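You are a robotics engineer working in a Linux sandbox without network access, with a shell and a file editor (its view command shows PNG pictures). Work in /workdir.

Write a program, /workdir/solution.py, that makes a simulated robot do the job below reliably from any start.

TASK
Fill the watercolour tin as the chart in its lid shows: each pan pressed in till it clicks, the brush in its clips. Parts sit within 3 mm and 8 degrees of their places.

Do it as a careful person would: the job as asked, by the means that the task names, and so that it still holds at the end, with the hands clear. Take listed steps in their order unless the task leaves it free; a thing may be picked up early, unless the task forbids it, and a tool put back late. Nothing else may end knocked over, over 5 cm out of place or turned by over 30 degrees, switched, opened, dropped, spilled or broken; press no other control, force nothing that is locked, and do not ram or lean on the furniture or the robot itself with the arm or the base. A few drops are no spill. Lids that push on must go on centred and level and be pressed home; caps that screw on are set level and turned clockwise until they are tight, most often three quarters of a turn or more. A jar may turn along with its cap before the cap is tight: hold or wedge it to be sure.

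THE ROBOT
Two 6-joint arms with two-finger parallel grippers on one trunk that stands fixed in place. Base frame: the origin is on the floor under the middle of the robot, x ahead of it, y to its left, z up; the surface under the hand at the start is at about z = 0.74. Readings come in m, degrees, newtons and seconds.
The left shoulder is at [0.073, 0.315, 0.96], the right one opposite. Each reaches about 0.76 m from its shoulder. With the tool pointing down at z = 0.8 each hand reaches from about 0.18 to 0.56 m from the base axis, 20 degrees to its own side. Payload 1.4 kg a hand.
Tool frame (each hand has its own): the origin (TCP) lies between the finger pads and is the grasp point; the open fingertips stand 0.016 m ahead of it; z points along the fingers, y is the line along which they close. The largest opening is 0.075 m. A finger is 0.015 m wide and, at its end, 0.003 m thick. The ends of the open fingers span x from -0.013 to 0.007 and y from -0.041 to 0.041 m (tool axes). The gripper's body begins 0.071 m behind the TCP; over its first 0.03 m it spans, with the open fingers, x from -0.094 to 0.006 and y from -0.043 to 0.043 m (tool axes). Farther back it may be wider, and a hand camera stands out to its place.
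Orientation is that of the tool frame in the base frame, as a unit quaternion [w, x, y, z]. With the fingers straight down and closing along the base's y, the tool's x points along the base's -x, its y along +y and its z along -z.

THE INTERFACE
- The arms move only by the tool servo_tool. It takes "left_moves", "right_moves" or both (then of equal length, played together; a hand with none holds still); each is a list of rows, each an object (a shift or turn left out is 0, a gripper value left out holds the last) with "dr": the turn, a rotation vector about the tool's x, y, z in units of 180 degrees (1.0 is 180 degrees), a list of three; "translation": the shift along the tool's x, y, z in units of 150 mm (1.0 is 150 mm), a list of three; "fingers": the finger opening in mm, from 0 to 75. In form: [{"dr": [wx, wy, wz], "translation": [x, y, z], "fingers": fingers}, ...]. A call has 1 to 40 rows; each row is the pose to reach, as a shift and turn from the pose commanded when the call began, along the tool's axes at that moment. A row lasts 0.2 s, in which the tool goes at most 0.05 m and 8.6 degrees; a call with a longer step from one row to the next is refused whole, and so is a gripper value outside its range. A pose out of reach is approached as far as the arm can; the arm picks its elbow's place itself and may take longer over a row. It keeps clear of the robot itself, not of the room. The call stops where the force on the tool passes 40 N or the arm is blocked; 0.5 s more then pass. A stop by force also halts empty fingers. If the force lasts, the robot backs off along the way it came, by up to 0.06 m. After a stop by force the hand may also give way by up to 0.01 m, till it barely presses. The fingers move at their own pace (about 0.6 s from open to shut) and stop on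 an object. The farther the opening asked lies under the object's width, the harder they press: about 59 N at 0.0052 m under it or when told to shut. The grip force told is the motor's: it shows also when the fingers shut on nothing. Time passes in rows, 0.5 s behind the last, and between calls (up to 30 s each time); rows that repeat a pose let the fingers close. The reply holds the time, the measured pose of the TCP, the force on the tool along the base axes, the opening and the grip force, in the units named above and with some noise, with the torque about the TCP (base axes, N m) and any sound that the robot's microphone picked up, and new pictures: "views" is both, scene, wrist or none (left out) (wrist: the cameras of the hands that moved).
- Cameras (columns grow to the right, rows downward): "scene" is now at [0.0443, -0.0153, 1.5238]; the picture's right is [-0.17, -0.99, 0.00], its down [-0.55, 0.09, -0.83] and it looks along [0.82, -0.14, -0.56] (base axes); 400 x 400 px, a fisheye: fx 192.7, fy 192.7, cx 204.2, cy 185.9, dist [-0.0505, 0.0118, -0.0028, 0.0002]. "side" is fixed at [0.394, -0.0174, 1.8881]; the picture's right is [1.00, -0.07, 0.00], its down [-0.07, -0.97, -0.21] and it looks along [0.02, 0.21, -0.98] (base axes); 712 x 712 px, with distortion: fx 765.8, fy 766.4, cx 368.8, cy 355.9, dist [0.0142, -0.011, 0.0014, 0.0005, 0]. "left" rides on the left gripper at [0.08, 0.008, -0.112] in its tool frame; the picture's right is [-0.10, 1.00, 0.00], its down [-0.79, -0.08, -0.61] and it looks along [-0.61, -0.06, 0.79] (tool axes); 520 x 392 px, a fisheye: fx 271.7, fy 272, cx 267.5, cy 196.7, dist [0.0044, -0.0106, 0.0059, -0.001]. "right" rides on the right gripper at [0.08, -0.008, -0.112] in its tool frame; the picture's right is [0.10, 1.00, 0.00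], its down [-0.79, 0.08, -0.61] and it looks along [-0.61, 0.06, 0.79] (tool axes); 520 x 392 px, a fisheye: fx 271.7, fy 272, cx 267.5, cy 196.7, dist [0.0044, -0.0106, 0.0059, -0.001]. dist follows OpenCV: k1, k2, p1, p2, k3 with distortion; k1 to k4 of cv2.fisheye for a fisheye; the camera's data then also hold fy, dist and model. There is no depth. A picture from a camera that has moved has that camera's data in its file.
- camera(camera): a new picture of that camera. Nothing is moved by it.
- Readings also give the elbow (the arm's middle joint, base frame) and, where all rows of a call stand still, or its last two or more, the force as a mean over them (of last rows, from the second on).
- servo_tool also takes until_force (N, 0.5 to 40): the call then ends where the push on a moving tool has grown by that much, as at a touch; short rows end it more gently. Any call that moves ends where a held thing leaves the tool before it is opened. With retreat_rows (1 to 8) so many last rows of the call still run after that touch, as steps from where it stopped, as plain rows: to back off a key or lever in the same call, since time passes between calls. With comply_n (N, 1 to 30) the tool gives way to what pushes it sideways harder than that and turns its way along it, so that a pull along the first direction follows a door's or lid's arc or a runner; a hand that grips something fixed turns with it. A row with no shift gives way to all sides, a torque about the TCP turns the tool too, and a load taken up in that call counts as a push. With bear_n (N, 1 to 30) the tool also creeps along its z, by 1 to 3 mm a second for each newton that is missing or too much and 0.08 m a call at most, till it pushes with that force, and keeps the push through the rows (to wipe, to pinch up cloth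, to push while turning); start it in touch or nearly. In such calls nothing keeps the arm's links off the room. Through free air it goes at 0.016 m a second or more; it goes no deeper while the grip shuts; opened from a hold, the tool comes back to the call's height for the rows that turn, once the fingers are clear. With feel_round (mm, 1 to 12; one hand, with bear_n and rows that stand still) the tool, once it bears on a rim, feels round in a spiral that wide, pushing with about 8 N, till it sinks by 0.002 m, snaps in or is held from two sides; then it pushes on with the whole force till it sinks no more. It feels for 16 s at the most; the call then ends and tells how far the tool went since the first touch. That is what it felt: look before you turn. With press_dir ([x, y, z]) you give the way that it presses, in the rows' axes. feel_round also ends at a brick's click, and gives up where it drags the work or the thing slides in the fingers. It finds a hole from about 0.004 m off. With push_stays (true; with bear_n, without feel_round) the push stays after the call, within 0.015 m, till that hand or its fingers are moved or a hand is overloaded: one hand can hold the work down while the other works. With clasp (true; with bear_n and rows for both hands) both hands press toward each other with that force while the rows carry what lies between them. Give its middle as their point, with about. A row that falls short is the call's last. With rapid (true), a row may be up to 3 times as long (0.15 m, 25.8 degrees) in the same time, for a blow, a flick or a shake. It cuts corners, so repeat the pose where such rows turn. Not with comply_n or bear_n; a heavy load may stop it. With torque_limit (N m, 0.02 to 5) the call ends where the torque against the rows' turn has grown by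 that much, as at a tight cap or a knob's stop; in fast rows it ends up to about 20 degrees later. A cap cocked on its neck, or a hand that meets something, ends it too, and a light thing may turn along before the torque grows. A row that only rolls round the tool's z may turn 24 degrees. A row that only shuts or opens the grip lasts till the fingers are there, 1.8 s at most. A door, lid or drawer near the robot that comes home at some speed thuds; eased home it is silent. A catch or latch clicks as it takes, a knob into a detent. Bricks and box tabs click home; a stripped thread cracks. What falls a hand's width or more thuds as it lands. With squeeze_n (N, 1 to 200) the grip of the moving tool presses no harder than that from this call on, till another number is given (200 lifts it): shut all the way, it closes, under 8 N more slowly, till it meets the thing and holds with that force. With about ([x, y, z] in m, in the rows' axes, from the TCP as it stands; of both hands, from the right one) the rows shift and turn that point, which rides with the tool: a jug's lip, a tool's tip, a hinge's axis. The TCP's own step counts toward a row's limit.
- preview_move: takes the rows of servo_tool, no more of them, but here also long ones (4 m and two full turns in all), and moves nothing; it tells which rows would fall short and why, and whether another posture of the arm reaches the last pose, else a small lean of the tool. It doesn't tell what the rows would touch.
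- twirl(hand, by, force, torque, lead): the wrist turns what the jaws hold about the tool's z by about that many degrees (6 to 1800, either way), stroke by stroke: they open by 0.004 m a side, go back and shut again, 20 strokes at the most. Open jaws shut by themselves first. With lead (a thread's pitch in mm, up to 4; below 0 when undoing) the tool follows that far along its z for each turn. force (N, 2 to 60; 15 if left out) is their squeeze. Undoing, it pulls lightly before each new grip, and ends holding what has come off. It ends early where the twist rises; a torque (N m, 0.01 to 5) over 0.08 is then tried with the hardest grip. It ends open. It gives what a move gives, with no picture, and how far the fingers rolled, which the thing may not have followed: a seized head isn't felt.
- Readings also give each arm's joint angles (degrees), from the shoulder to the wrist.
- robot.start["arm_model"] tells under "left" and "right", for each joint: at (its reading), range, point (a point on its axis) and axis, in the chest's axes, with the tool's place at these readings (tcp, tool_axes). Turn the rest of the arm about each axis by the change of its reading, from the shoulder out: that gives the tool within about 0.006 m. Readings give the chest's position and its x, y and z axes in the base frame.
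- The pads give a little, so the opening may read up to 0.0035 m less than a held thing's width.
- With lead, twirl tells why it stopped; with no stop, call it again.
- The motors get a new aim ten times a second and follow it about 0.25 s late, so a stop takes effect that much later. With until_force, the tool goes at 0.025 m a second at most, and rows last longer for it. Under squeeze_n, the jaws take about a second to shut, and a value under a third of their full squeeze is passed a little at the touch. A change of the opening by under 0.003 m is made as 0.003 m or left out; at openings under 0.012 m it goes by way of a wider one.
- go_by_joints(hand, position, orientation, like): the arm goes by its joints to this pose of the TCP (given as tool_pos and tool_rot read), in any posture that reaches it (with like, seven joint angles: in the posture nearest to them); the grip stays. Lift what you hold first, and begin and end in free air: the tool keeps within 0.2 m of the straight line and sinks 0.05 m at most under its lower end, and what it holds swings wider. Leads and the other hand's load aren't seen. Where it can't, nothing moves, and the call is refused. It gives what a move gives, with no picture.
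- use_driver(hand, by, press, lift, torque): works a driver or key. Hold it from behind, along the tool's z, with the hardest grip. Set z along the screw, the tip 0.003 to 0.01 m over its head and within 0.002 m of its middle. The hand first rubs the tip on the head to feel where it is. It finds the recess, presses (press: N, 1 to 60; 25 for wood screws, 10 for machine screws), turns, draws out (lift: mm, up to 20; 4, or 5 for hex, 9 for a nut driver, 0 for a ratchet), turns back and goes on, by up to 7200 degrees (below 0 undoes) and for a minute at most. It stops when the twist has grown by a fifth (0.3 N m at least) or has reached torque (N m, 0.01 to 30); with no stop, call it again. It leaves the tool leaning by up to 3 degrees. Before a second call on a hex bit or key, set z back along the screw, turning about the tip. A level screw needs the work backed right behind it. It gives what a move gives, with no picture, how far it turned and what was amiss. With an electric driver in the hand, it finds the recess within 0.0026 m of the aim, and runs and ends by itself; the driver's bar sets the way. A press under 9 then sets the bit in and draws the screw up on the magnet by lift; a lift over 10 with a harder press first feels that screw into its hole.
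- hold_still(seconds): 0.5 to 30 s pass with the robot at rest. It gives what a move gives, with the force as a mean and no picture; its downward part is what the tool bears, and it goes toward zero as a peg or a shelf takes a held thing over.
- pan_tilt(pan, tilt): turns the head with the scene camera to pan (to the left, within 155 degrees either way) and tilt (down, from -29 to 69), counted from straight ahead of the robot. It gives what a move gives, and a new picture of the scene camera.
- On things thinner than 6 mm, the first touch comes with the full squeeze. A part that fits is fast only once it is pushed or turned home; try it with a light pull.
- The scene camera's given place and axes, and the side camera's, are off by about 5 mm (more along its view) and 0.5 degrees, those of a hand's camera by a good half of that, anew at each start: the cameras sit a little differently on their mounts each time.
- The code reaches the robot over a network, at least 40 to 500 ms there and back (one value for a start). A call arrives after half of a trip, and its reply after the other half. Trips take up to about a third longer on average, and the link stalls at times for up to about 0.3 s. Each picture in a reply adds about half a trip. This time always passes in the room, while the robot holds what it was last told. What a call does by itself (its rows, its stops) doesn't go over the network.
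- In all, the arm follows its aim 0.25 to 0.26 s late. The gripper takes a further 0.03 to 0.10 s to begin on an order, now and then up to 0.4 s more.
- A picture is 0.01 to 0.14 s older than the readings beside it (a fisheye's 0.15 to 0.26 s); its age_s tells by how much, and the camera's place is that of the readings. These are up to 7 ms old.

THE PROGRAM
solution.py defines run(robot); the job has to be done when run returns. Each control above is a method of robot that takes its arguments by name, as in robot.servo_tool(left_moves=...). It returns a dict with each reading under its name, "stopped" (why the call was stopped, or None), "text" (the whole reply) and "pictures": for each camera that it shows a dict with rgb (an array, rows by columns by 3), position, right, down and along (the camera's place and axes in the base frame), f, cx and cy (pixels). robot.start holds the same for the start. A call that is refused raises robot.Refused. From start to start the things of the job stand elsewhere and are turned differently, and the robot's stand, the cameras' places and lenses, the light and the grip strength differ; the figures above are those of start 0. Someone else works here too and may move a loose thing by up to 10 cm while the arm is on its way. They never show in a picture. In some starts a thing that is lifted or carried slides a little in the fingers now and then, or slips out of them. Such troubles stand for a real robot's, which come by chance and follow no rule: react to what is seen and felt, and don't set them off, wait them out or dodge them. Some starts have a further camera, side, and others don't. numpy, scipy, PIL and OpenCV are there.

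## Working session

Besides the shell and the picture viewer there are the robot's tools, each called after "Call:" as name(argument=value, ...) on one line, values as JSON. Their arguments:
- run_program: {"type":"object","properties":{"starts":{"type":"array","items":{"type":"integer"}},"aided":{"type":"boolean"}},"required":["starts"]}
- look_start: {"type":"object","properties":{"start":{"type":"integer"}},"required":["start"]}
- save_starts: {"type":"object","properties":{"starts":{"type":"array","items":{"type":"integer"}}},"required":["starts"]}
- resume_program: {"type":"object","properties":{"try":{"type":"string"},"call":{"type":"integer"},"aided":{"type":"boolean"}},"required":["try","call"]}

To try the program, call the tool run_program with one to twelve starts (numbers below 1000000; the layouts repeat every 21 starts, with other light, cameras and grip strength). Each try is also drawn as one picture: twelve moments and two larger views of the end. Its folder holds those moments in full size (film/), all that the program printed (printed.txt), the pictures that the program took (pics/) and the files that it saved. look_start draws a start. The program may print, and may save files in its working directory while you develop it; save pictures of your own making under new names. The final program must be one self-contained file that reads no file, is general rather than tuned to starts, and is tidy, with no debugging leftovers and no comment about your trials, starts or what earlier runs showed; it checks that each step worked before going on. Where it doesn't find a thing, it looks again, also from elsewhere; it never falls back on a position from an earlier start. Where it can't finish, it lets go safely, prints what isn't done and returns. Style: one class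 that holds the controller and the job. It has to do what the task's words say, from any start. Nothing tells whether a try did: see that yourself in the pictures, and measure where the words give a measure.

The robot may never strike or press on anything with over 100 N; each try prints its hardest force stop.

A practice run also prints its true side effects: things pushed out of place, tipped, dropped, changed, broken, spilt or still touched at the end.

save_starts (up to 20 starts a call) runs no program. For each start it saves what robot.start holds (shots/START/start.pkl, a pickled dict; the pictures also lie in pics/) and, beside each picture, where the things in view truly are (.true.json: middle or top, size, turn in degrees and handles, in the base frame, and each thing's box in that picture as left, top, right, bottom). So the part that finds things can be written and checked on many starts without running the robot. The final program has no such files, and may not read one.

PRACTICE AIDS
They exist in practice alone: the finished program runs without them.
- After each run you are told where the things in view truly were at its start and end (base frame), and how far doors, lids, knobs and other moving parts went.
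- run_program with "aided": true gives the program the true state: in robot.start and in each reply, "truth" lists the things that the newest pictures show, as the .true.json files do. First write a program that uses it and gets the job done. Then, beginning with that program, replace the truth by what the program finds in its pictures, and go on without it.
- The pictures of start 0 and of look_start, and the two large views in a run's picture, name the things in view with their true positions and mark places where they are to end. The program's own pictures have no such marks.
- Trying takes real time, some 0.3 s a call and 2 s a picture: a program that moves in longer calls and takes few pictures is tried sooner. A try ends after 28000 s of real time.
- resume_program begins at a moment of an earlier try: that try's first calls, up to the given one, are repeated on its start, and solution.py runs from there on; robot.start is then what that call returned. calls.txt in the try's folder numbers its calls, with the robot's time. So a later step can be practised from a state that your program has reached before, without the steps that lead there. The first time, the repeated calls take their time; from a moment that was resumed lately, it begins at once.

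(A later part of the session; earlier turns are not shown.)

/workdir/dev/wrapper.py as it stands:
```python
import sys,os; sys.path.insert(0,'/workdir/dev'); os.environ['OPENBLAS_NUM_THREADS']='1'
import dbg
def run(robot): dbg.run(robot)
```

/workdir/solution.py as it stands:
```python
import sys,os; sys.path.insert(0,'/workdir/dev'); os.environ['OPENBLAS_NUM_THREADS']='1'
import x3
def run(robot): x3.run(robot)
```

```bash
cd /workdir; cat dev/p3.py
```

```text
from p2 import *


# ---------------------------------------------------------------- colours

# Each material: its colour beside the table's wood, and its spread in saturation, hue and brightness.
MATERIALS = {
    "yellow": ((267, 219, 52), (0.09, 0.02, 0.25)),
    "orange": ((252, 148, 76), (0.075, 0.017, 0.15)),
    "red": ((220, 68, 60), (0.1, 0.025, 0.25)),
    "purple": ((125, 76, 154), (0.065, 0.025, 0.3)),
    "blue": ((66, 87, 170), (0.1, 0.025, 0.3)),
    "green": ((60, 137, 70), (0.1, 0.035, 0.3)),
    "brown": ((153, 95, 62), (0.055, 0.013, 0.17)),
    "black": ((62, 57, 50), (0.06, 0.025, 0.3)),
    "pink": ((266, 163, 188), (0.035, 0.018, 0.22)),
    "turquoise": ((62, 160, 150), (0.09, 0.025, 0.33)),
    "white": ((185, 171, 150), (0.05, 0.014, 0.33)),
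    "wood": ((199, 160, 108), (0.028, 0.013, 0.35)),
}
NAMES = list(MATERIALS)
BLACK, WHITE, WOOD = map(NAMES.index, ("black", "white", "wood"))
SHADES, SPREADS = (np.array(column, np.float32) for column in zip(*MATERIALS.values()))
GROUND_LIGHT = {WOOD: SHADES[WOOD].sum(), WHITE: 600}
WORK_AREA = np.array([(0.26, -0.4), (0.66, 0.5)])


def tone(rgb):
    """Chroma (a complex number) and brightness of colours."""
    r, g, b = np.moveaxis(np.maximum(rgb, 0) + 8, -1, 0)
    return (r - g + 1j * (r + g - 2 * b) / 1.732) / (r + g + b), np.log(np.maximum(np.maximum(r, g), b))


def unlikeness(rgb):
    """How unlike each material colours are, as a negative log likelihood."""
    (chroma, level), (own_chroma, own_level) = tone(rgb[..., None, :]), tone(SHADES)
    off = (chroma - own_chroma) * (np.abs(own_chroma) / own_chroma)
    level = level - own_level
    level[..., BLACK] = np.maximum(level[..., BLACK], 0)
    square = (off.real / SPREADS[:, 0]) ** 2 + (off.imag / SPREADS[:, 1]) ** 2 + (level / SPREADS[:, 2]) ** 2
    return 5 * np.log1p(square / 7) + np.log(SPREADS.prod(1) / SPREADS[WOOD].prod())


def classify(view):
    """Add to the view the gain that gives the wood its usual colour, and each pixel's odds for each material."""
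    points = grid(*np.linspace(*WORK_AREA, 50).T, [TABLE])
    uv = project(view, points)
    seen = in_sight(view, uv)
    near = np.argsort(norm(points[seen] - place(view.pose)))[:1200]
    colours = sample(view.rgb, uv[seen][near]).astype(np.float32)
    warm = colours[colours[:, 0] > 1.45 * colours[:, 2] + 10]
    view.gain = SHADES[WOOD] / np.median(warm, 0) if len(warm) > 20 else np.ones(3, np.float32)
    likely = np.exp(-unlikeness(cv2.GaussianBlur(view.rgb * view.gain, (0, 0), 0.7)))
    view.odds = (255 * likely / (likely.sum(-1, keepdims=True) + 1e-4)).astype(np.uint8)


def evidence(view, materials):
    """A map from -1 to 1 of whether a pixel shows one of the materials; 0 where the view is masked."""
    return (view.odds[..., materials].sum(-1, dtype=np.float32) / 127.5 - 1) * view.free


def far_edge(view):
    """How far ahead the table's wood ends."""
    ahead = np.arange(0.45, 0.75, 0.003)
    wood = sample(evidence(view, [WOOD]), project(view, grid(ahead, np.arange(-0.4, 0.45, 0.01), [TABLE])))
    wood = wood.reshape(len(ahead), -1).mean(1)
    return ahead[np.argmin(np.convolve(wood, [1, 1, 1, 0, -1, -1, -1], "valid")) + 3]


def paint_costs(view, poses):
    """How much worse than the best one each paint explains the patch at each pose, lit like the white beside it."""
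    spots = grid((-0.004, 0, 0.004), (-0.003, 0, 0.003), [0])
    uv = project(view, apply(poses[:, None] @ shift([(0, 0, 0), (0, -0.0235, 0)]), spots))
    patch, white = np.median(sample(view.rgb, uv), 2).swapaxes(0, 1) * view.gain
    costs = unlikeness(patch * (225 / white.mean(1, keepdims=True).clip(110, 280)))[:, :WHITE]
    return np.minimum(costs - costs.min(1, keepdims=True), 8) * in_sight(view, uv).all((1, 2))[:, None]


def search_tin(view, count=4):
    """The poses on the table at which a tin would best explain the colours in the view, best first."""
    border = lambda x, y, z: np.vstack([grid(np.linspace(-x, x, 9), (-y, y), [z]),
                                        grid((-x, x), np.linspace(-y, y, 5)[1:-1], [z])])
    outside = border(0.113, 0.056, 0.006)
    parts = [grid(np.linspace(-0.092, 0.092, 8), (-0.035, -0.018, 0.034), [FLOOR]),
             grid(WELL_X, [WELL_Y], [FLOOR]), border(0.1015, 0.0445, 0.012), outside[outside[:, 1] < 0.05],
             apply(CARD, grid(np.linspace(-0.09, 0.09, 7), (0.015, 0.033, 0.08), [0])), place(SQUARES)]
    solid, paint = list(range(WOOD)), list(range(WHITE))
    maps = {side: [evidence(view, m) for m in materials] for side, materials in (
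        (True, ([WHITE], solid, solid, [WOOD], [WHITE], paint)),
        (False, ([WHITE, BLACK], solid, solid, [WOOD], [BLACK], [BLACK])))}

    def score(places, blur):
        poses = shift(places * (1, 1, 0) + TABLE * UP) @ spin(2, places[:, 2])
        card = poses @ CARD
        facing = (unit(place(view.pose) - place(card)) * card[:, :3, 2]).sum(1)
        sums = np.zeros((len(parts), len(places)))
        for side, images in maps.items():
            these = (facing > 0) == side
            seen = (inverse(view.pose) @ poses[these]).astype(np.float32)
            for row, points, image in zip(sums, parts, images):
                row[these] = sample(cv2.GaussianBlur(image, (0, 0), blur), pixels(view, apply(seen, points))).sum(1)
        return poses, sums[:4].sum(0) + sums[4:].sum(0) * np.minimum(2 * np.abs(facing), 1)

    per_metre = view.focal[0] / (place(view.pose)[2] - TABLE)
    places = grid(np.arange(0.28, 0.63, 0.016), np.arange(-0.28, 0.29, 0.016), np.arange(0, 360, 12) * DEG)
    total, best = score(places, 0.005 * per_metre)[1], []
    for _ in range(count):
        at = places[total.argmax()]
        total[(norm(places[:, :2] - at[:2]) < 0.05) & (np.cos(places[:, 2] - at[2]) > 0.7)] = -np.inf
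        for size in (0.005, 0.0025, 0.0012):
            around = at + grid(*[range(-3, 4)] * 3) * (size, size, 10 * size)
            poses, near = score(around, 0.5 * size * per_metre)
            at = around[near.argmax()]
        best.append((near.max(), poses[near.argmax()]))
    return [pose for _, pose in sorted(best, key=lambda item: -item[0])]


# ---------------------------------------------------------------- the pans

PAN = np.array([0.0095, 0.015, 0.006])
BOARD = 0.008
CORNERS = grid((-1, 1), (-1, 1), (-1, 1))
FACES = np.array([[0, 1, 3, 2], [4, 6, 7, 5], [0, 4, 5, 1], [2, 3, 7, 6], [0, 2, 6, 4], [1, 5, 7, 3]])
PAN_BODY = CORNERS * (0.0094, 0.0149, 0.005) - (0, 0, 0.001) - 0.0004 * CORNERS * (CORNERS[:, 2:] < 0) * (1, 1, 0)
PAN_PAINT = CORNERS * (0.0083, 0.0141, 0.001) + (0, 0, 0.005)
LEANS = np.array([(0, 0), (0, 20), (25, 0), (47, 0), (22, 16), (22, -16), (90, 0), (90, 18), (90, -18), (180, 0),
                  (0, 90)]) * DEG
ATTITUDES = (spin(2, np.arange(0, 360, 15) * DEG) @ (spin(0, LEANS[:, 1]) @ spin(1, LEANS[:, 0]))[:, None])


def face_cover(corners, directions, blur):
    """How much each face of a box (corners in the camera's frame) covers each direction."""
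    faces = corners[..., FACES, :]
    outward = np.cross(faces[..., 1, :] - faces[..., 0, :], faces[..., 2, :] - faces[..., 0, :])
    facing = (outward * faces[..., 0, :]).sum(-1) < 0
    borders = unit(np.cross(np.roll(faces[facing], -1, -2), faces[facing])) * (0.85 / blur)
    inside = np.tanh(borders.astype(np.float32) @ directions.T.astype(np.float32))
    covered = np.zeros(facing.shape + (len(directions),), np.float32)
    covered[facing] = np.maximum(inside[:, :2] + inside[:, 2:], 0).prod(1) / 4
    return covered


def pan_layers(poses, directions, blur):
    """How much the body's six faces, the paint's sides and the paint's top cover each direction."""
    body, paint = (face_cover(apply(poses, box), directions, blur) for box in (PAN_BODY, PAN_PAINT))
    body[:, 5] = np.maximum(body[:, 5] - paint.sum(1), 0)
    paint *= (np.maximum(1 - body.sum(1), 0) / np.maximum(paint.sum(1), 1e-3)).clip(0, 1)[:, None]
    return np.concatenate([body, paint[:, :4].sum(1, keepdims=True), paint[:, 5:]], 1)


def pan_patch(view, poses, image):
    """The pixels in and around pans (camera frame): directions, colours, and sectors for the background."""
    outline = pixels(view, apply(poses, CORNERS * PAN)).reshape(-1, 2)
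    mask = np.zeros_like(view.free)
    hull = cv2.convexHull(np.round(outline).astype(np.int32))
    cv2.fillConvexPoly(mask, hull, 1)
    cv2.polylines(mask, [hull], True, 1, 7)
    rows, columns = np.nonzero(mask & view.free)
    uv = np.stack([columns, rows], 1)
    bearing = np.arctan2(*(uv - outline.mean(0)).T) * 6 / np.pi
    sectors = np.maximum(1 - np.abs((bearing - np.arange(12)[:, None] + 6) % 12 - 6), 0)
    return rays(view, uv), image[rows, columns] * view.gain, sectors.astype(np.float32)


def draw_pan(patch, poses, blur):
    """Draw a pan at each pose, each face in the colour that fits best. Gives misfits, colours and areas."""
    directions, seen, sectors = patch
    layers = pan_layers(poses, directions, blur)
    layers = np.concatenate([layers, sectors * np.maximum(1 - layers.sum(1, keepdims=True), 0)], 1)
    colours = np.linalg.solve(layers @ layers.swapaxes(1, 2) + 0.01 * np.eye(20, dtype=np.float32), layers @ seen)
    return (layers.swapaxes(1, 2) @ colours - seen).reshape(len(poses), -1), colours, layers.sum(-1)


def fit_pan(view, guess, spread, blurs=(1.6, 0.6)):
    """The pose near the guess at which a drawn pan matches the picture; spread is along the pan's own axes."""
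    start = pose = inverse(view.pose) @ guess
    for blur in blurs:
        patch = pan_patch(view, pose, cv2.GaussianBlur(view.rgb, (0, 0), blur))
        if len(patch[0]) < 80:
            break
        x, _ = least_squares(lambda x: draw_pan(patch, pose @ twist(x), np.hypot(blur, 0.75) / view.focal[0])[0],
                             [2e-3] * 3 + [1e-4] * 3, spread, untwist(inverse(start) @ pose), 40.0)
        pose = pose @ twist(x)
    return view.pose @ pose


def straightness(view, image, pose):
    """For each face of a pan (camera frame), the share of its outline that shows as a straight edge; and its area."""
    uv = pixels(view, np.concatenate([apply(pose, PAN_BODY)[FACES[:5]], apply(pose, PAN_PAINT)[FACES[5:]]]))
    sides = np.roll(uv, -1, 1) - uv
    along = unit(sides)[:, :, None]
    across = along[..., ::-1] * (-1, 1)
    points = (uv[:, :, None] + sides[:, :, None] * np.linspace(0.2, 0.8, 6)[:, None]
              + across * np.linspace(-1, 1, 5).reshape(-1, 1, 1, 1, 1))
    rise, drift = (norm(sample(image, points + step) - sample(image, points - step)) for step in (across, along))
    shown = in_sight(view, points)
    shares = (np.clip(10 * (rise - 3 * drift), 0, 1) * shown).sum(-1) / (shown.sum(-1) + 0.5)
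    return shares.max(0).mean(1), np.maximum(sides[:, 0, 1] * sides[:, 1, 0] - sides[:, 0, 0] * sides[:, 1, 1], 0)


def judge_pans(view, poses):
    """Sightings of a pan at each pose: how badly it fits, how much of it shows and what its colour is."""
    levels = cv2.GaussianBlur(np.log(view.rgb * view.gain + 20), (0, 0), 0.7)
    seen = inverse(view.pose) @ poses
    patch = pan_patch(view, seen, cv2.GaussianBlur(view.rgb, (0, 0), 0.6))
    misfits, colours, areas = draw_pan(patch, seen, 0.95 / view.focal[0])
    plain = np.sum((patch[1] - patch[1].mean(0)) ** 2) + 1 if len(patch[1]) else 1
    sightings = []
    for pose, local, misfit, colour, area in zip(poses, seen, misfits, colours, areas + 1e-6):
        outline = cv2.convexHull(pixels(view, apply(local, CORNERS * PAN)).astype(np.float32))
        paint = area[6:8] @ colour[6:8] / area[6:8].sum()
        as_other = unlikeness(colour)
        bare_ground = (as_other[8:, view.ground] < as_other[8:].min(1) + 1.5) & (area[8:] > 0.5)
        light = np.quantile(colour[8:][bare_ground].sum(1), 0.8) / GROUND_LIGHT[view.ground] if bare_ground.any() else 1
        as_paint = unlikeness(paint / np.clip(light, 0.6, 1.4) ** 0.6)
        if as_paint.argmin() in (BLACK, WHITE):
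            rimmed = colour[5].sum() > 1.4 * paint.sum() and (pose[2, 2] > 0.5 or paint.max() < 55)
            as_paint[BLACK] = as_paint.min() + (0 if rimmed else 4)
        stray = np.clip(as_other[:6, [BLACK, WHITE]].min(1) - as_other[:6, :WHITE].min(1), 0, 4) @ area[:6]
        bare = np.clip(as_paint[:WHITE].min() - as_paint.min(), 0, 4)
        _, axis, angle = resting(pose)
        unusual = (angle > DEG) + (axis == 1) + 2 * (pose[2, 2] < -0.5)
        misfit = np.sum(misfit ** 2) / plain * (1 + (stray + bare * area[6:8].sum()) / area[:8].sum())
        shares, sizes = straightness(view, levels, local)
        shares = shares[sizes >= 0.4 * sizes.max()]
        sightings.append(SimpleNamespace(
            view=view, pose=pose, misfit=misfit, cost=np.log(misfit + 0.003) + 0.17 * unusual, paint=area[6:8].sum(),
            shown=area[:8].sum() / cv2.contourArea(outline) / 0.9,
            alone=bare_ground @ area[8:] / area[8:].sum(), straight=shares.max(), boxy=shares.mean(),
            colour=np.minimum(as_paint[:WHITE] - as_paint[:WHITE].min(), 8)
            * np.clip(area[7] / 150 - 0.3, 0, 1) * (1 - bare / 4)))
    return sightings


def resting(pose):
    """The pose turned so that the axis nearest to the vertical is vertical; that axis, and the angle turned."""
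    axis = np.abs(pose[2, :3]).argmax()
    up = pose[:3, axis] * np.sign(pose[2, axis])
    angle = np.arccos(min(up[2], 1))
    turn = Rotation.from_rotvec(unit(np.cross(up, UP)) * angle).as_matrix()
    return frame(turn @ pose[:3, :3], place(pose)), axis, angle


def refit_pan(view, pose, turn=0.2):
    """Fit a pan from a pose; one that lies flat stays so."""
    _, axis, angle = resting(pose)
    return fit_pan(view, pose, np.r_[np.where((np.arange(3) == axis) | (angle > DEG), turn, 1e-5), [0.004] * 3])


def best_pan(view, guesses):
    """The best sighting from any of the guesses; in the tin, a pan most likely sits in a well."""
    fits = [fit_pan(view, guess, [0.2] * 3 + [0.004] * 3) for guess in guesses]
    best = min(judge_pans(view, np.array(fits)), key=lambda sighting: sighting.misfit).pose
    starts = [resting(best)[0]] + [resting(fit)[0] for fit in fits if abs(fit[2, 0]) > 0.9][:1]
    starts += [start @ spin(1, np.pi) for start in starts if abs(start[2, 0]) > 0.9][-1:]
    fits = [refit_pan(view, start) for start in starts + [best]]
    fits = [fit for fit in fits if not DEG < resting(fit)[2] < 12 * DEG]
    wells = sorted(view.wells, key=lambda well: norm(project(view, place(well)) - project(view, place(best))))[:1]
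    sightings = judge_pans(view, np.array(fits + wells))
    sightings[-1].cost -= 0.45 * len(wells)
    return min(sightings, key=lambda sighting: sighting.cost)


def is_pan(sighting):
    """Whether a sighting is of a pan rather than of a stain, a shadow or an edge."""
    if abs(sighting.pose[2, 3] - TABLE - 0.014) > 0.022:
        return False
    if sighting.view.ground == WHITE:
        return sighting.shown > 0.45 and sighting.paint > 40 and sighting.misfit < 0.4 and sighting.straight > 0.4
    straight = sighting.straight if sighting.colour.max() > 3 else sighting.boxy
    return sighting.shown > 0.6 and sighting.alone > 0.4 and straight > 0.5 + 0.5 * sighting.misfit


def track_paint(view, guess, paint, spread):
    """Fit the outline of a pan's paint. Gives the pose and the number of edge points that fit."""
    rgb, tint = cv2.GaussianBlur(view.rgb * view.gain / SHADES[WHITE], (0, 0), 0.6), SHADES[paint] / SHADES[WHITE]
    pale = rgb.min(2)
    dull = pale if paint == BLACK else 1 - rgb @ unit(tint - tint.mean())
    start = pose = inverse(view.pose) @ guess
    half = PAN_PAINT[-1]
    for reach in (6, 3, 2, 1.5):
        eye, found = place(inverse(pose)), []
        for out in np.array([(1, 0, 0), (-1, 0, 0), (0, 1, 0), (0, -1, 0)]):
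            middle = half * (out + UP) - 0.002 * UP * (eye @ out > half @ np.abs(out))
            along = 0.85 * half * np.cross(UP, out)
            edges = edge_points([(middle - along, middle + along, out, 10)])
            uv, normals = edge_normals(view, pose, edges)
            offset, contrast = find_edges(pale if eye @ out > 0.04 else dull, uv, normals, reach)
            found.append((edges[0], uv + offset[:, None] * normals, normals, contrast > 0.04))
        points, uv, normals, clear = map(np.concatenate, zip(*found))
        clear &= in_sight(view, uv - 2.5 * normals)

        def residuals(x):
            return ((pixels(view, apply(pose @ twist(x), points)) - uv) * normals).sum(-1) * clear * 0.45

        x, _ = least_squares(residuals, [1e-4] * 3 + [1e-5] * 3, spread, untwist(inverse(start) @ pose), reach / 6)
        good = clear & (np.abs(residuals(x)) < 0.4)
        pose = pose @ twist(x)
    return SimpleNamespace(pose=view.pose @ pose, count=good.sum())


def turn_between(a, b):
    """The angle between two attitudes of a pan, which looks the same turned end for end."""
    return norm(untwist(inverse(a) @ b @ spin(2, [0, np.pi]))[:, :3]).min()


def fuse(sightings):
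    """The attitude that suits the latest sightings best, at the point nearest to all their lines of sight."""
    sightings = sightings[-4:]
    attitudes = []
    for sighting in sorted(sightings, key=lambda s: norm(place(s.pose) - place(s.view.pose)) / s.shown ** 2):
        if all(turn_between(sighting.pose, other) > 9 * DEG for other in attitudes):
            attitudes.append(sighting.pose)
    options = [[s if turn_between(s.pose, attitude) < 9 * DEG else
                judge_pans(s.view, refit_pan(s.view, frame(attitude[:3, :3], place(s.pose)), 0.02)[None])[0]
                for s in sightings] for attitude in attitudes]
    best = np.argmin([sum(s.cost for s in option) for option in options])
    weights, points = [], [place(s.pose) for s in options[best]]
    for s, point in zip(sightings, points):
        line = point - place(s.view.pose)
        weights.append(np.linalg.inv(np.eye(3) * (0.008 * norm(line)) ** 2 + np.outer(line, line) * (0.015 + 0.2 * s.misfit) ** 2))
    point = np.linalg.solve(sum(weights), sum(w @ p for w, p in zip(weights, points)))
    return frame(attitudes[best][:3, :3], point), options[best]


def guess_pans(view, point, paint_map, white_map):
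    """For each way of lying, the pose near a point that covers most paint and white; the best few, with scores."""
    seen = inverse(view.pose) @ shift(point)
    step = 0.0016 * view.focal[0] / norm(place(seen))
    centre = pixels(view, place(seen))
    uv, moves = centre + step * grid(range(-12, 13), range(-12, 13)), step * grid(range(-5, 6), range(-5, 6))
    layers = pan_layers((seen @ ATTITUDES).reshape(-1, 4, 4), rays(view, uv), 0.4 * step / view.focal[0])
    scores = sum(part.sum(1) @ sample(image, uv + moves[:, None]).T
                 for part, image in ((layers[:, 6:], paint_map), (layers[:, :6], white_map))).reshape(len(LEANS), -1)
    guesses = []
    for lean in np.argsort(-scores.max(1)):
        yaw, move = divmod(scores[lean].argmax(), len(moves))
        guesses.append((scores[lean].max(), shift(on_level(view, centre + moves[move], point[2])) @ ATTITUDES[lean, yaw]))
    return guesses


def on_level(view, uv, height):
    """The points at a height that show at pixels uv."""
    direction = rays(view, uv) @ view.pose[:3, :3].T
    return place(view.pose) + direction * ((height - place(view.pose)[2]) / np.minimum(direction[..., 2:], -1e-3))


def find_pans(view, wanted):
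    """The pans that the view shows at the places for which wanted(points) holds."""
    white_map = np.clip(evidence(view, [WHITE]), -0.6, 1 if view.ground == WOOD else 0.1)
    seeds = []
    for k in view.sought:
        blob = cv2.GaussianBlur(view.odds[..., k] * view.free / np.float32(255), (0, 0), 4)
        rows, columns = np.nonzero((blob > (0.35 if view.ground == WOOD or k == BLACK else 0.15)) & (blob >= cv2.dilate(blob, np.ones((15, 15)))))
        points = on_level(view, np.stack([columns, rows], 1), TABLE + 0.015)
        near = wanted(points) & (norm(points - place(view.pose)) < 0.36)
        seeds += [(k, point) for point in points[near]]
    found = []
    for k, point in seeds:
        if any(norm(point - place(pan.pose)) < 0.014 for pan in found):
            continue
        guesses = guess_pans(view, point - 0.005 * UP, evidence(view, [k] if k < WHITE else list(range(WHITE))), white_map)
        if guesses[0][0] < (45 if view.ground == WOOD else 15) or any(norm(place(guesses[0][1]) - place(pan.pose)) < 0.008 for pan in found):
            continue
        pan = best_pan(view, [pose for _, pose in guesses[:3]])
        if is_pan(pan) and all(norm(place(pan.pose) - place(other.pose)) > 0.012 for other in found):
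            found.append(pan)
    return found


# ---------------------------------------------------------------- the brush

BRUSH = np.array([0.066, 0.0045, 0.0045])
FERRULE = 0.036


def track_brush(view, guess, spread):
    """Fit the red handle's outline. Gives the pose (x to the tip), and the numbers of side points and ends that fit."""
    image = cv2.GaussianBlur(view.rgb @ (view.gain * np.float32([1, -1.35, 0])) + 100, (0, 0), 0.7)
    start = pose = inverse(view.pose) @ guess
    along = np.linspace(-0.062, FERRULE - 0.003, 25)
    radius = np.interp(along, (-0.066, -0.048), (0.0028, 0.0042))
    for reach in (8, 5, 3, 2, 1.5):
        eye = place(inverse(pose))
        near = unit(eye * (0, 1, 1))
        side, x = np.cross((1, 0, 0), near), np.eye(3)[0]
        edges = [(a * x + s * r * side, x, -s * side) for a, r in zip(along, radius) for s in (-1, 1)]
        for s in (-0.001, 0, 0.001):
            edges += [(-0.066 * x + np.sign(eye[0] + 0.066) * 0.0027 * near + s * side, side, x),
                      (FERRULE * x + 0.004 * near + s * side, side, -x)]
        edges = np.array(edges).transpose(1, 0, 2)
        uv, normals = edge_normals(view, pose, edges)
        offset, contrast = find_edges(image, uv, normals, reach)
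        clear = in_sight(view, uv + 2 * normals) & in_sight(view, uv - 2 * normals) & (contrast > 0.04)

        def residuals(step):
            moved = pixels(view, apply(pose @ twist(step), edges[0])) - uv
            return ((moved * normals).sum(-1) - offset) * clear

        step, _ = least_squares(residuals, [1e-4] * 3 + [1e-5] * 3, spread, untwist(inverse(start) @ pose), reach / 2)
        good = clear & (np.abs(residuals(step)) < 1.2)
        pose = pose @ twist(step)
    return SimpleNamespace(pose=view.pose @ pose, sides=good[:50].sum(), ends=int(good[50::2].any()) + int(good[51::2].any()))


def find_brush(view, wanted):
    """The brush, if the view shows all its handle at a place for which wanted(points) holds."""
    red = evidence(view, [NAMES.index("red")])
    rows, columns = np.nonzero(red[::3, ::3] > 0)
    seeds = on_level(view, 3 * np.stack([columns, rows], 1), TABLE + 0.015)
    seeds = seeds[wanted(seeds) & (norm(seeds - place(view.pose)) < 0.36)]
    if not len(seeds):
        return None
    poses = (shift(seeds)[:, None] @ spin(2, np.arange(0, 360, 4) * DEG)).reshape(-1, 4, 4)
    seen = (inverse(view.pose) @ poses).astype(np.float32)
    parts = ((grid(np.linspace(-0.06, 0.032, 12), (-0.002, 0.002), [0]), red),
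             (grid(np.linspace(-0.055, 0.03, 5), (-0.009, 0.009), [0]), -red),
             (grid((-0.074, 0.043), [0, 0], [0]), -red), (grid((0.042, 0.048), [0], [0]), evidence(view, [WHITE])))
    scores = sum(sample(image, pixels(view, apply(seen, points))).sum(1) for points, image in parts)
    spread = (1e-5, 1e-5, 0.1, 0.01, 0.01, 0.01)
    ways = track_brush(view, poses[scores.argmax()], spread).pose @ [np.eye(4), shift((FERRULE - BRUSH[0], 0, 0)) @ spin(2, np.pi)]
    head = project(view, apply(ways, grid(np.linspace(0.04, 0.06, 11), (-0.007, 0, 0.007), [0]))).reshape(2, -1, 3, 2)
    colours = sample(view.rgb, head).astype(float)
    contrast = (norm(colours - colours[:, :, 1:2])[..., ::2].min(2) * in_sight(view, head).all(2)).sum(1)
    fit = track_brush(view, ways[contrast.argmax()], spread)
    return fit if scores.max() > 20 and fit.sides > 40 and fit.ends == 2 and contrast.max() > 1.5 * contrast.min() else None
```

```bash
cd /workdir; cat dev/dbg.py dev/snap.py dev/ed.py dev/d1.py dev/d2.py dev/t7.sh dev/t7.py dev/show.py dev/x3.py
```

```text
import time,sys,functools
from p4 import *
import rec
np.set_printoptions(suppress=True,linewidth=220,precision=1)
PN='gamboge cadmium crimson mauve cobalt viridian umber lampblack'.split(); PN=[n+' pan' for n in PN]+['travel brush']
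LOG=None; LIMIT=1800; SNAP='st'
import snap
class Dbg(Job):
    def __init__(s,r):
        super().__init__(r); s.T={}; s.tag=''; s.stocking=False; s.slot=None; s.t0=time.process_time()
        r.hook=lambda:dict(qc={h:v.copy() for h,v in s.aim.items()},tag=s.tag,state=s.state.copy(),mount=dict(s.mount),hand=s.hand,slot=s.slot,held=s.load.held.copy() if s.load else None,seated=set(s.seated))
    def say(s,*a): print('%3d'%s.robot.n,*a,flush=True,file=LOG)
    def truth(s,n):
        s.T.update({t['name']:t for t in s.reply.get('truth',[])}); return s.T.get(n)
    def err(s,pose):
        t=s.truth(PN[s.slot])
        return '' if not t else 'err %s tilt %.0f/%d'%((place(pose)-t['centre'])*1e3,np.degrees(np.arccos(np.clip(pose[2,2],-1,1))),t['tilt'])
    def rel(s):
        t,w=s.truth(PN[s.slot]),s.truth('watercolour tin')
        if not t or not w: return ''
        T=shift([*w['centre'][:2],TABLE])@spin(2,w['yaw']*DEG)@GOALS[s.slot]
        return 'true %s yaw %d tilt %d'%(apply(inverse(T),[t['centre']])[0]*1e3,(t['yaw']-w['yaw']+90)%180-90,t['tilt'])
    def play(s,*a,**k):
        try: super().play(*a,**k)
        finally:
            s.truth('')
            if s.reply.get('heard'): s.say('   heard',s.reply['heard'])
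            f=s.reply[s.hand+'_contact_force']
            if s.tag=='press' or norm(f)>12: s.say('   F',f,s.tag,s.reply[s.hand+'_tool_pos'][2],s.rel() if s.slot is not None else '')
    def prepare(s):
        s.tag='prep'; super().prepare(); s.say('edge %.3f'%s.edge,'tin',s.state[-3:]*(1e3,1e3,1/DEG),'chart',s.colours(),np.sort(s.chart,1)[:,1].min(),'cpu %.0f'%(time.process_time()-s.t0))
        for h in s.base: s.say(h,s.state[ARM_STATE[h]]/ARM_UNITS)
        s.say(' '.join('%s%d:%.0f(%.0f,%.0f)'%(NAMES[p.colour.argmin()][:3],len(p.sightings),np.sort(p.colour)[1]-p.colour.min(),*place(p.pose)[:2]*1e3) for p in s.pans),'brush',s.brush and place(s.brush.pose)*1e3)
    def plan(s,thing,slot,*a):
        p=super().plan(thing,slot,*a); q=s.reach(p.hand,p.pose@p.grasp); g=(p.pose@p.grasp)
        s.say('  plan',p.hand,'final' if p.final else 'stop','%.1f'%p.cost,'pitch %.0f'%np.degrees(-np.arcsin(g[2,0])),'w %.0f'%(width(thing,p.grasp)*1e3),q/DEG); return p
    def fetch(s,slot,thing):
        s.slot=slot; s.tag='fetch'; s.say('FETCH',PN[slot],'t=%.0f'%s.reply['time']); super().fetch(slot,thing); s.say('  held',place(s.load.held)*1e3,'gap',s.reply[s.hand+'_finger_gap'])
    def deliver(s):
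        s.tag='deliver'; super().deliver(); s.say('  DONE' if s.slot in s.seated else '  left',PN[s.slot],s.rel())
    def measure(s,thing,view):
        s.truth(''); ok=super().measure(thing,view)
        if s.stocking:
            if not ok: s.say('  gone',NAMES[thing.colour.argmin()],place(thing.pose)*1e3)
        else: s.say('  meas',ok,s.err(thing.pose),'misfit %.3f'%thing.sightings[-1].misfit if thing is not s.brush and thing.sightings else '')
        return ok
    def poke(s,slot,thing):
        s.slot=slot; s.tag='poke'; s.say('POKE',PN[slot],'t=%.0f'%s.reply['time'],s.rel()); super().poke(slot,thing); s.say('  DONE' if s.slot in s.seated else '  left',PN[s.slot],s.rel())
    def review(s,thing):
        super().review(thing); t=s.assign().get(s.slot); s.say('  review',t and s.err(t.pose),t and s.slot<8 and s.in_well(s.slot,t),s.rel())
    def in_clips(s,view):
        import p4; tb=p4.track_brush
        def spy(v,g,sp): f=tb(v,g,sp); s.say('  clips',f.sides,f.ends,place(inverse(g)@f.pose)*1e3,s.rel()); return f
        p4.track_brush=spy
        try: return super().in_clips(view)
        finally: p4.track_brush=tb
    def advance(s):
        if SNAP: snap.dump(s,SNAP+'/%d.pkl'%s.robot.n)
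        if s.reply['time']>LIMIT: s.say('TIME LIMIT'); return False
        return super().advance()
    def track_load(s,view):
        super().track_load(view); t=s.truth(PN[s.slot]); T=s.tool(s.hand); l=s.load
        s.say('  load',place(l.held)*1e3,'turn',untwist(l.held@inverse(l.grasped))[:3]/DEG,*(['true',apply(inverse(T),[t['centre']])[0]*1e3,'tilt %.0f/%d'%(np.degrees(np.arccos(np.clip((T@l.held)[2,2],-1,1))),t['tilt'])] if t else []))
    def settle(s,goal):
        s.ns+=1; q=s.joints(s.hand); super().settle(goal); s.say('    settle',np.array2string((goal-q)/DEG,precision=2),np.array2string((s.joints(s.hand)-goal)/DEG,precision=2))
    def line_up(s,target,held,hover,slack):
        s.ns=0; super().line_up(target,held,hover,slack); P=s.tool(s.hand)@held; s.goal=target
        G=s.tool(s.hand,s.sunk(s.joints(s.hand),held,target[2,3]+hover-.004))@held
        s.say('  line %.0f n%d'%(hover*1e3,s.ns),(place(G)-place(target))[:2]*1e3,'z %.1f'%((P[2,3]-target[2,3])*1e3),untwist(inverse(target)@P)[:3]/DEG)
    def sink(s,target,held):
        n=s.robot.n; super().sink(target,held); P=s.tool(s.hand)@held
        s.say('  sink n%d'%(s.robot.n-n),(place(P)-place(target))*1e3,s.rel() if s.load else '')
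    def press(s,*a):
        tag,s.tag=s.tag,'press'
        try: return super().press(*a)
        finally: s.tag=tag
    def see_tin(s,view,search=False):
        a=s.tin; r=super().see_tin(view,search)
        if r is None and (search or s.tag=='deliver'): s.say('  no tin',search)
        elif norm(place(a)-place(s.tin))>.004: s.say('  tin moved',(place(s.tin)-place(a))*1e3)
        return r
    def take_stock(s,view,around=None):
        old=list(s.pans); s.stocking=True; super().take_stock(view,around); s.stocking=False; new=[p for p in s.pans if not any(p is o for o in old)]
        if s.tag!='prep' and (around is None or new): s.say('  stock',place(view.pose)*1e3,['%s(%.0f,%.0f)'%(NAMES[p.colour.argmin()][:3],*place(p.pose)[:2]*1e3) for p in new])
    def recover(s): s.tag='recover'; s.say('RECOVER'); super().recover()
def run(robot,cls=None):
    global LOG
    import p4,traceback
    LOG=open('dbg.txt','w')
    j=(cls or Dbg)(rec.Rec(robot)); p4.print=j.say
    try: j.run()
    except Exception: LOG.write(traceback.format_exc()); print(traceback.format_exc()[-300:])
    j.say('t=%.0f cpu %.0f'%(j.reply['time'],time.process_time()-j.t0)); print('seated',sorted(j.seated),'tries',j.tries)
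def restore(s,run,n):
    x=rec.load('/workdir/runs/'+run)[n+1][3]
    s.aim,s.state,s.mount,s.hand,s.seated=x['qc'],x['state'],x['mount'],x['hand'],x['seated']
    s.doubt=s.doubt*0.01; s.doubt[-3:,-3:]=np.diag([.001,.001,.01])**2; s.edge=0.62; s.tries[0]=1
import pickle,zlib,io,os,numpy as np,rec,cv2
def dump(job,path):
    class P(pickle.Pickler):
        def persistent_id(s,o):
            if isinstance(o,np.ndarray) and o.ndim>=2 and o.shape[0]>=392 and o.shape[1]>=400:
                if o.ndim==2: return ('free',o.shape,zlib.compress(np.packbits(o).tobytes(),1))
                return ('rgb',zlib.crc32(np.ascontiguousarray(o[::8,::8]).tobytes())) if o.shape[2]==3 else ('none',)
    os.makedirs(os.path.dirname(path),exist_ok=True)
    with open(path,'wb') as f: P(f).dump({k:v for k,v in job.__dict__.items() if k not in('robot','play')})
_C={}
def log(run):
    if run not in _C:
        _C.clear(); L=rec.load(run); idx={}
        for n,e in enumerate(L):
            for k,p in e[2]['pictures'].items(): idx[zlib.crc32(np.ascontiguousarray(cv2.imdecode(p['png'],1)[::8,::8]).tobytes())]=p['png']
        _C[run]=L,idx
    return _C[run]
def load(run,n):
    L,idx=log(run); ns=sorted(int(f[:-4]) for f in os.listdir(run+'/st')); n=max(k for k in ns if k<=n); got={}
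    class U(pickle.Unpickler):
        def persistent_load(s,p):
            if p[0]=='free': return np.unpackbits(np.frombuffer(zlib.decompress(p[2]),np.uint8))[:p[1][0]*p[1][1]].reshape(p[1])
            if p[0]=='rgb':
                if p[1] not in got: got[p[1]]=cv2.imdecode(idx[p[1]],1) if p[1] in idx else None
                return got[p[1]]
    return n,U(open(run+'/st/%d.pkl'%n,'rb')).load()
class Stop(BaseException): pass
class Replay:
    class Refused(Exception): pass
    def __init__(s,run,n=0,stop=10**9):
        s.L=log(run)[0]; s.n=n; s.stop=stop; s.start=rec.unpack(s.L[0][2]); s.hook=None
    def __getattr__(s,name):
        def call(**kw):
            if s.n>=s.stop or s.n+1>=len(s.L) or s.L[s.n+1][0]!=name: raise Stop
            s.n+=1; r=s.L[s.n][2]
            if 'refused' in r: raise s.Refused(r['refused'])
            return rec.unpack(r)
        return call
def job(run,n,stop=None,cls=None,quiet=False):
    """the job at the last snapshot up to call n, on a robot that replays the log; with stop, played on till that call"""
    import dbg,p4,sys
    run='/workdir/runs/'+run; dbg.LOG=open('/dev/null','w') if quiet else sys.stdout; dbg.SNAP=None
    n,st=load(run,n); j=(cls or dbg.Dbg)(Replay(run,n,stop or 10**9)); j.__dict__.update(st); p4.print=j.say
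    if stop:
        try:
            while j.attempt(j.advance): pass
        except Stop: pass
    return j
if __name__=='__main__':
    import dbg,p4,sys
    for run in sys.argv[1:]:
        run='/workdir/runs/'+run; dbg.LOG=open('/dev/null','w'); dbg.SNAP=run+'/st'; j=dbg.Dbg(Replay(run)); p4.print=j.say
        try: j.run()
        except Stop: print('stopped')
        print(run,j.robot.n,len(j.robot.L))
class F:
    def __init__(s,name): s.name='/workdir/dev/'+name; s.s=open(s.name).read()
    def sub(s,a,b):
        assert s.s.count(a)==1,(s.s.count(a),a); s.s=s.s.replace(a,b); return s
    def between(s,a,b,new):
        assert s.s.count(a)==1,(s.s.count(a),a)
        i=s.s.index(a); k=s.s.index(b,i+1); s.s=s.s[:i]+new+s.s[k:]; return s
    def save(s): open(s.name,'w').write(s.s)
import sys,snap,dbg,p4
from p4 import *
from show import sheet
ims=[]
def box(im,v,pose,col,s,o):
    u=(project(v,apply(pose,CORNERS*PAN))-o+.5)*s-.5
    for f in FACES: cv2.polylines(im,[np.round(u[f]*16).astype(np.int32)],True,col,1,cv2.LINE_AA,4)
class D(dbg.Dbg):
    def measure(s,thing,view):
        b=thing.pose.copy(); s.truth(''); t=s.truth(dbg.PN[s.slot])
        if not s.stocking and s.robot.n==s.want:
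            v=s.masked(view,s.in_tin(place(b)[None])[0])
            A=judge_pans(v,refit_pan(v,b)[None]); B=find_pans(v,lambda p:norm(p-place(b))<.02)
            print('before',s.err(b),'insight',in_sight(v,project(v,apply(b,CORNERS*PAN*.7))).mean())
            for x in A+B: print('  ',s.err(x.pose),'misfit %.3f paint %.0f shown %.2f alone %.2f'%(x.misfit,x.paint,x.shown,x.alone),x.colour)
            o=np.round(project(v,place(b))).astype(int)-(50,40); im=cv2.resize((v.rgb*(.6+.4*v.free[...,None])).astype(np.uint8)[o[1]:o[1]+80,o[0]:o[0]+100],None,fx=4,fy=4,interpolation=cv2.INTER_CUBIC)
            box(im,v,b,(255,0,255),4,o)
            for x in A+B: box(im,v,x.pose,(0,255,255) if x is A[0] else (255,255,0),4,o)
            ims.append(im)
        r=super().measure(thing,view)
        if not s.stocking and s.robot.n==s.want: print('  after',r,s.err(thing.pose),'turn',untwist(inverse(b)@thing.pose)[:3]/DEG)
        return r
for a in sys.argv[1:]:
    run,n=a.split(':'); D.want=int(n); print(a); snap.job(run,int(n)-1,int(n),D,True)
sheet(ims,4)
import sys,snap,dbg,p4
from p4 import *
def why(j,hand,thing,poses,grasps):
    tools=poses[...,None,:,:]@grasps; q=j.reach(hand,tools); ok=leeway(q)>3*DEG
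    print('   ',hand,'reachable',ok.sum(),'best leeway %.1f'%(leeway(q).max()/DEG))
    if not ok.any(): return
    boxes=j.obstacles(thing); rows=[]
    for idx in zip(*np.nonzero(ok)):
        g=grasps[idx[-1]]; balls=hand_balls(width(thing,g)+.011); path=j.tool(hand,rise(q[idx][None],np.array([0,0.012,0.03,0.055,0.085,0.12])))
        c=np.array([clearance(path,balls,[b]) for b in boxes]); k=np.unravel_index(c.argmin(),c.shape)
        rows.append((c.min(),'      clear %.1f box %d at %s ball %s h%d pitch %.0f w%.0f q %s'%(c.min()*1e3,k[0],place(boxes[k[0]][0])*1e3,balls[k[2],:3]*1e3,k[1],np.degrees(-np.arcsin(tools[idx][2,0])),width(thing,g)*1e3,np.round(q[idx]/DEG))))
    for r in sorted(rows,key=lambda r:-r[0])[:2]: print(r[1])
for a in sys.argv[1:]:
    run,n,slot,what=a.split(':'); slot=int(slot); j=snap.job(run,int(n),None,None,True); t=j.assign()[slot]; j.slot=slot
    print(a,'at',place(t.pose)*1e3,j.err(t.pose),'tin',j.state[-3:]*(1e3,1e3,1/DEG),'edge %.3f'%j.edge)
    for hand in j.base:
        if what=='t': why(j,hand,t,t.pose@t.turns,j.grasps(t,t.pose)[0])
        else: why(j,hand,t,shift(.003*UP)@j.tin@GOALS[slot]@t.turns,j.grasps(t,np.eye(4))[0])
(OPENBLAS_NUM_THREADS=1 python t7.py 0 1 2 3 4 5 6 7 8 9 10 > /tmp/a.txt & OPENBLAS_NUM_THREADS=1 python t7.py 11 12 13 14 15 16 17 18 19 20 > /tmp/b.txt; wait); cat /tmp/a.txt /tmp/b.txt
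from data import *
from p4 import *
import cam,time,sys
EDGE=[.69,.675,.639,.639,.648,.645,.643,.68,.642,.635,.605,.645,.594,.643,.597,.642,.645,.639,.693,.695,.685]
PN='gamboge cadmium crimson mauve cobalt viridian umber lampblack'.split()
for n in (map(int,sys.argv[1:]) if sys.argv[1:] else range(21)):
    S=pickle.load(open(f'/workdir/shots/{n}/start.pkl','rb')); j=Job(SimpleNamespace(start=S)); j.state[:]=0; j.edge=EDGE[n]
    T=cam.truth(n); j.loosen_tin(0,tinpose(T['watercolour tin'])); t0=time.time()
    P={k[:-4]:SimpleNamespace(half=PAN,turns=PAN_TURNS,pose=truepose(t)@spin(1,np.pi/2*(t['tilt']>80))) for k,t in T.items() if k.endswith(' pan')}
    j.pans=list(P.values()); j.brush=SimpleNamespace(distance=1,half=BRUSH,turns=BRUSH_TURNS,pose=truepose(T['travel brush'])); s='%2d '%n; j.note_brush(j.brush.pose,0)
    for i,t in enumerate([P.get(k) for k in PN]+[j.brush]):
        if t is None: s+='     ?      '; continue
        if i==8: j.seated=set(range(8))
        try: p=j.plan(t,i); s+='%s%s%s%+3.0f%5.1f '%(p.hand[0],' ' if p.final else 'S',' ' if width(t,p.grasp)>.025 else 'x',np.degrees(-np.arcsin((t.pose@p.grasp)[2,0])),p.cost)+'|'
        except RuntimeError: s+='    NONE    |'
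    print(s,'%.0fs'%(time.time()-t0),flush=True)
import sys; sys.path.insert(0,'/workdir/dev')
import rec,cv2,numpy as np
def pic(L,n):
    while not L[n][2]['pictures']: n-=1
    r=rec.unpack(L[n][2]); return next(iter(r['pictures'].values()))['rgb']
def sheet(ims,cols,name='m1.png'):
    while len(ims)%cols: ims.append(np.zeros_like(ims[0]))
    cv2.imwrite('/workdir/dev/'+name,np.vstack([np.hstack(ims[i:i+cols]) for i in range(0,len(ims),cols)])[...,::-1])
if __name__=='__main__':
    L=rec.load('/workdir/runs/'+sys.argv[1]); ims=[]; mode=sys.argv[2]
    for n in map(int,sys.argv[3:]):
        im=pic(L,n)
        if mode=='z': im=cv2.resize(im[110:280,170:370],None,fx=2,fy=2,interpolation=cv2.INTER_CUBIC)
        else: im=cv2.resize(im,(520,392))
        im=np.ascontiguousarray(im); cv2.putText(im,str(n),(3,14),0,.5,(255,0,255),1); ims.append(im)
    sheet(ims,3)
import sys,snap,dbg,p4,pickle,rec
from p4 import *
def prep(run,n):
    j=snap.job(run,n-1,n,None,True); snap.dump(j,'/workdir/runs/%s/st/%d.pkl'%(run,100000+n))
def begin(robot,run,n,cls=dbg.Dbg):
    dbg.LOG=open('dbg.txt','w'); j=cls(rec.Rec(robot)); j.__dict__.update(snap.load('/workdir/runs/'+run,100000+n)[1]); j.reply=robot.start; p4.print=j.say
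    return j
def feel(j,force,width):
    h=j.hand; d=-j.tool(h)[2,:3]; q=j.joints(h); t=j.reply['time']
    j.reply=j.robot.servo_tool(**{h+'_moves':[{}]*2},bear_n=force,feel_round=width,press_dir=d.tolist(),views='wrist')
    j.truth(''); print(j.reply['text'][:420].replace('\n',' | ')); print('dt',j.reply['time']-t,j.reply.get('heard'),j.reply[h+'_contact_force'],(j.joints(h)-q)/DEG,j.rel())
def run(robot):
    j=begin(robot,'026_start26',381); print(j.rel())
    feel(j,18,4)
if __name__=='__main__': prep(sys.argv[1],int(sys.argv[2]))
```

```bash
cd /workdir; cp dev/wrapper.py solution.py; cd dev; export OPENBLAS_NUM_THREADS=1; ls ../runs | tail -30; time python d1.py 026_start28:145 026_start21:156 026_start21:224 026_start21:365 026_start26:106 026_start26:216 026_start26:255 026_start26:410 2>&1 | cut -c1-200
```

```text
011_start26
012_start26
013_start26
014_start26
015_start26
016_start27
016_start28
016_start30
016_start34
016_start36
016_start37
017_start0
017_start21
018_start0
019_start0
020_start29
020_start30
021_start29
021_start30
022_start29
023_start29
023_start30
024_start29
024_start30
025_start30
026_start21
026_start26
026_start27
026_start28
027_start26
026_start28:145
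before err [ 5.5 -2.1 -7.6] tilt 1/0 insight 1.0
   err [-4.9  4.7  5.5] tilt 1/0 misfit 0.235 paint 1080 shown 1.03 alone 1.00 [5.7 7.5 6.  3.5 5.2 0.  8.  5.9 6.6 4.2]
  after False err [ 5.5 -2.1 -7.6] tilt 1/0 turn [0. 0. 0.]
026_start21:156
before err [-0.2 -1.3 -7.7] tilt 0/0 insight 1.0
   err [ -1.7 -29.1 -31.7] tilt 0/0 misfit 1.103 paint 624 shown 1.02 alone 0.27 [0. 0. 0. 0. 0. 0. 0. 0. 0. 0.]
   err [  1.6 -11.6  -4.2] tilt 57/0 misfit 0.289 paint 102 shown 1.04 alone 0.80 [0. 0. 0. 0. 0. 0. 0. 0. 0. 0.]
  after True err [-1.  -3.8  0.3] tilt 0/0 turn [0. 0. 0.]
026_start21:224
before err [ 0.7 -2.8  0.2] tilt 0/0 insight 1.0
   err [  0.6 -12.2  -6.2] tilt 0/0 misfit 0.297 paint 888 shown 1.04 alone 0.76 [0. 0. 0. 0. 0. 0. 0. 0. 0. 0.]
   err [  1.4 -18.9 -12.5] tilt 74/0 misfit 0.142 paint 68 shown 1.04 alone 1.00 [0. 0. 0. 0. 0. 0. 0. 0. 0. 0.]
  after False err [ 0.7 -2.8  0.2] tilt 0/0 turn [0. 0. 0.]
026_start21:365
before err [-0.6 -2.7  0.2] tilt 0/0 insight 1.0
   err [-0.9 -9.6 -5. ] tilt 0/0 misfit 0.225 paint 924 shown 1.04 alone 0.94 [0. 0. 0. 0. 0. 0. 0. 0. 0. 0.]
   err [ -2.2 -26.5 -11.7] tilt 44/0 misfit 0.164 paint 109 shown 1.04 alone 0.51 [0. 0. 0. 0. 0. 0. 0. 0. 0. 0.]
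  after False err [-0.6 -2.7  0.2] tilt 0/0 turn [0. 0. 0.]
026_start26:106
before err [-0.5  3.   1.5] tilt 28/19 insight 1.0
   err [-0.3  2.8  2.3] tilt 18/19 misfit 0.160 paint 1154 shown 1.03 alone 0.93 [7.4 8.  7.6 5.1 5.4 4.5 5.1 0.  7.  5.1]
  after True err [-0.2  2.7  2.2] tilt 18/19 turn [ -2.  -16.    0.7]
026_start26:216
026_start26:255
before err [0.6 1.8 1.7] tilt 28/19 insight 1.0
   err [0.4 2.2 2.2] tilt 20/19 misfit 0.017 paint 1075 shown 1.02 alone 1.00 [8.  8.  8.  7.9 8.  7.5 8.  0.  8.  7.8]
   err [0.4 2.2 2.2] tilt 20/19 misfit 0.019 paint 1075 shown 1.02 alone 1.00 [8.  8.  8.  8.  8.  7.6 8.  0.  8.  7.9]
  after True err [0.5 2.5 1.2] tilt 22/19 turn [ -6.  -14.8   1.1]
026_start26:410
before err [-1.7  0.4 -1. ] tilt 0/15 insight 1.0
   err [-10.1   3.9  11.7] tilt 0/15 misfit 0.235 paint 1155 shown 1.03 alone 0.65 [0. 8. 8. 8. 8. 8. 8. 8. 8. 8.]
   err [-11.2   4.2  13.1] tilt 0/15 misfit 0.254 paint 1181 shown 1.03 alone 0.68 [0. 8. 8. 8. 8. 8. 8. 8. 8. 8.]
  after False err [-1.7  0.4 -1. ] tilt 0/15 turn [0. 0. 0.]
real	0m27.259s
user	0m26.466s
sys	0m1.092s
```

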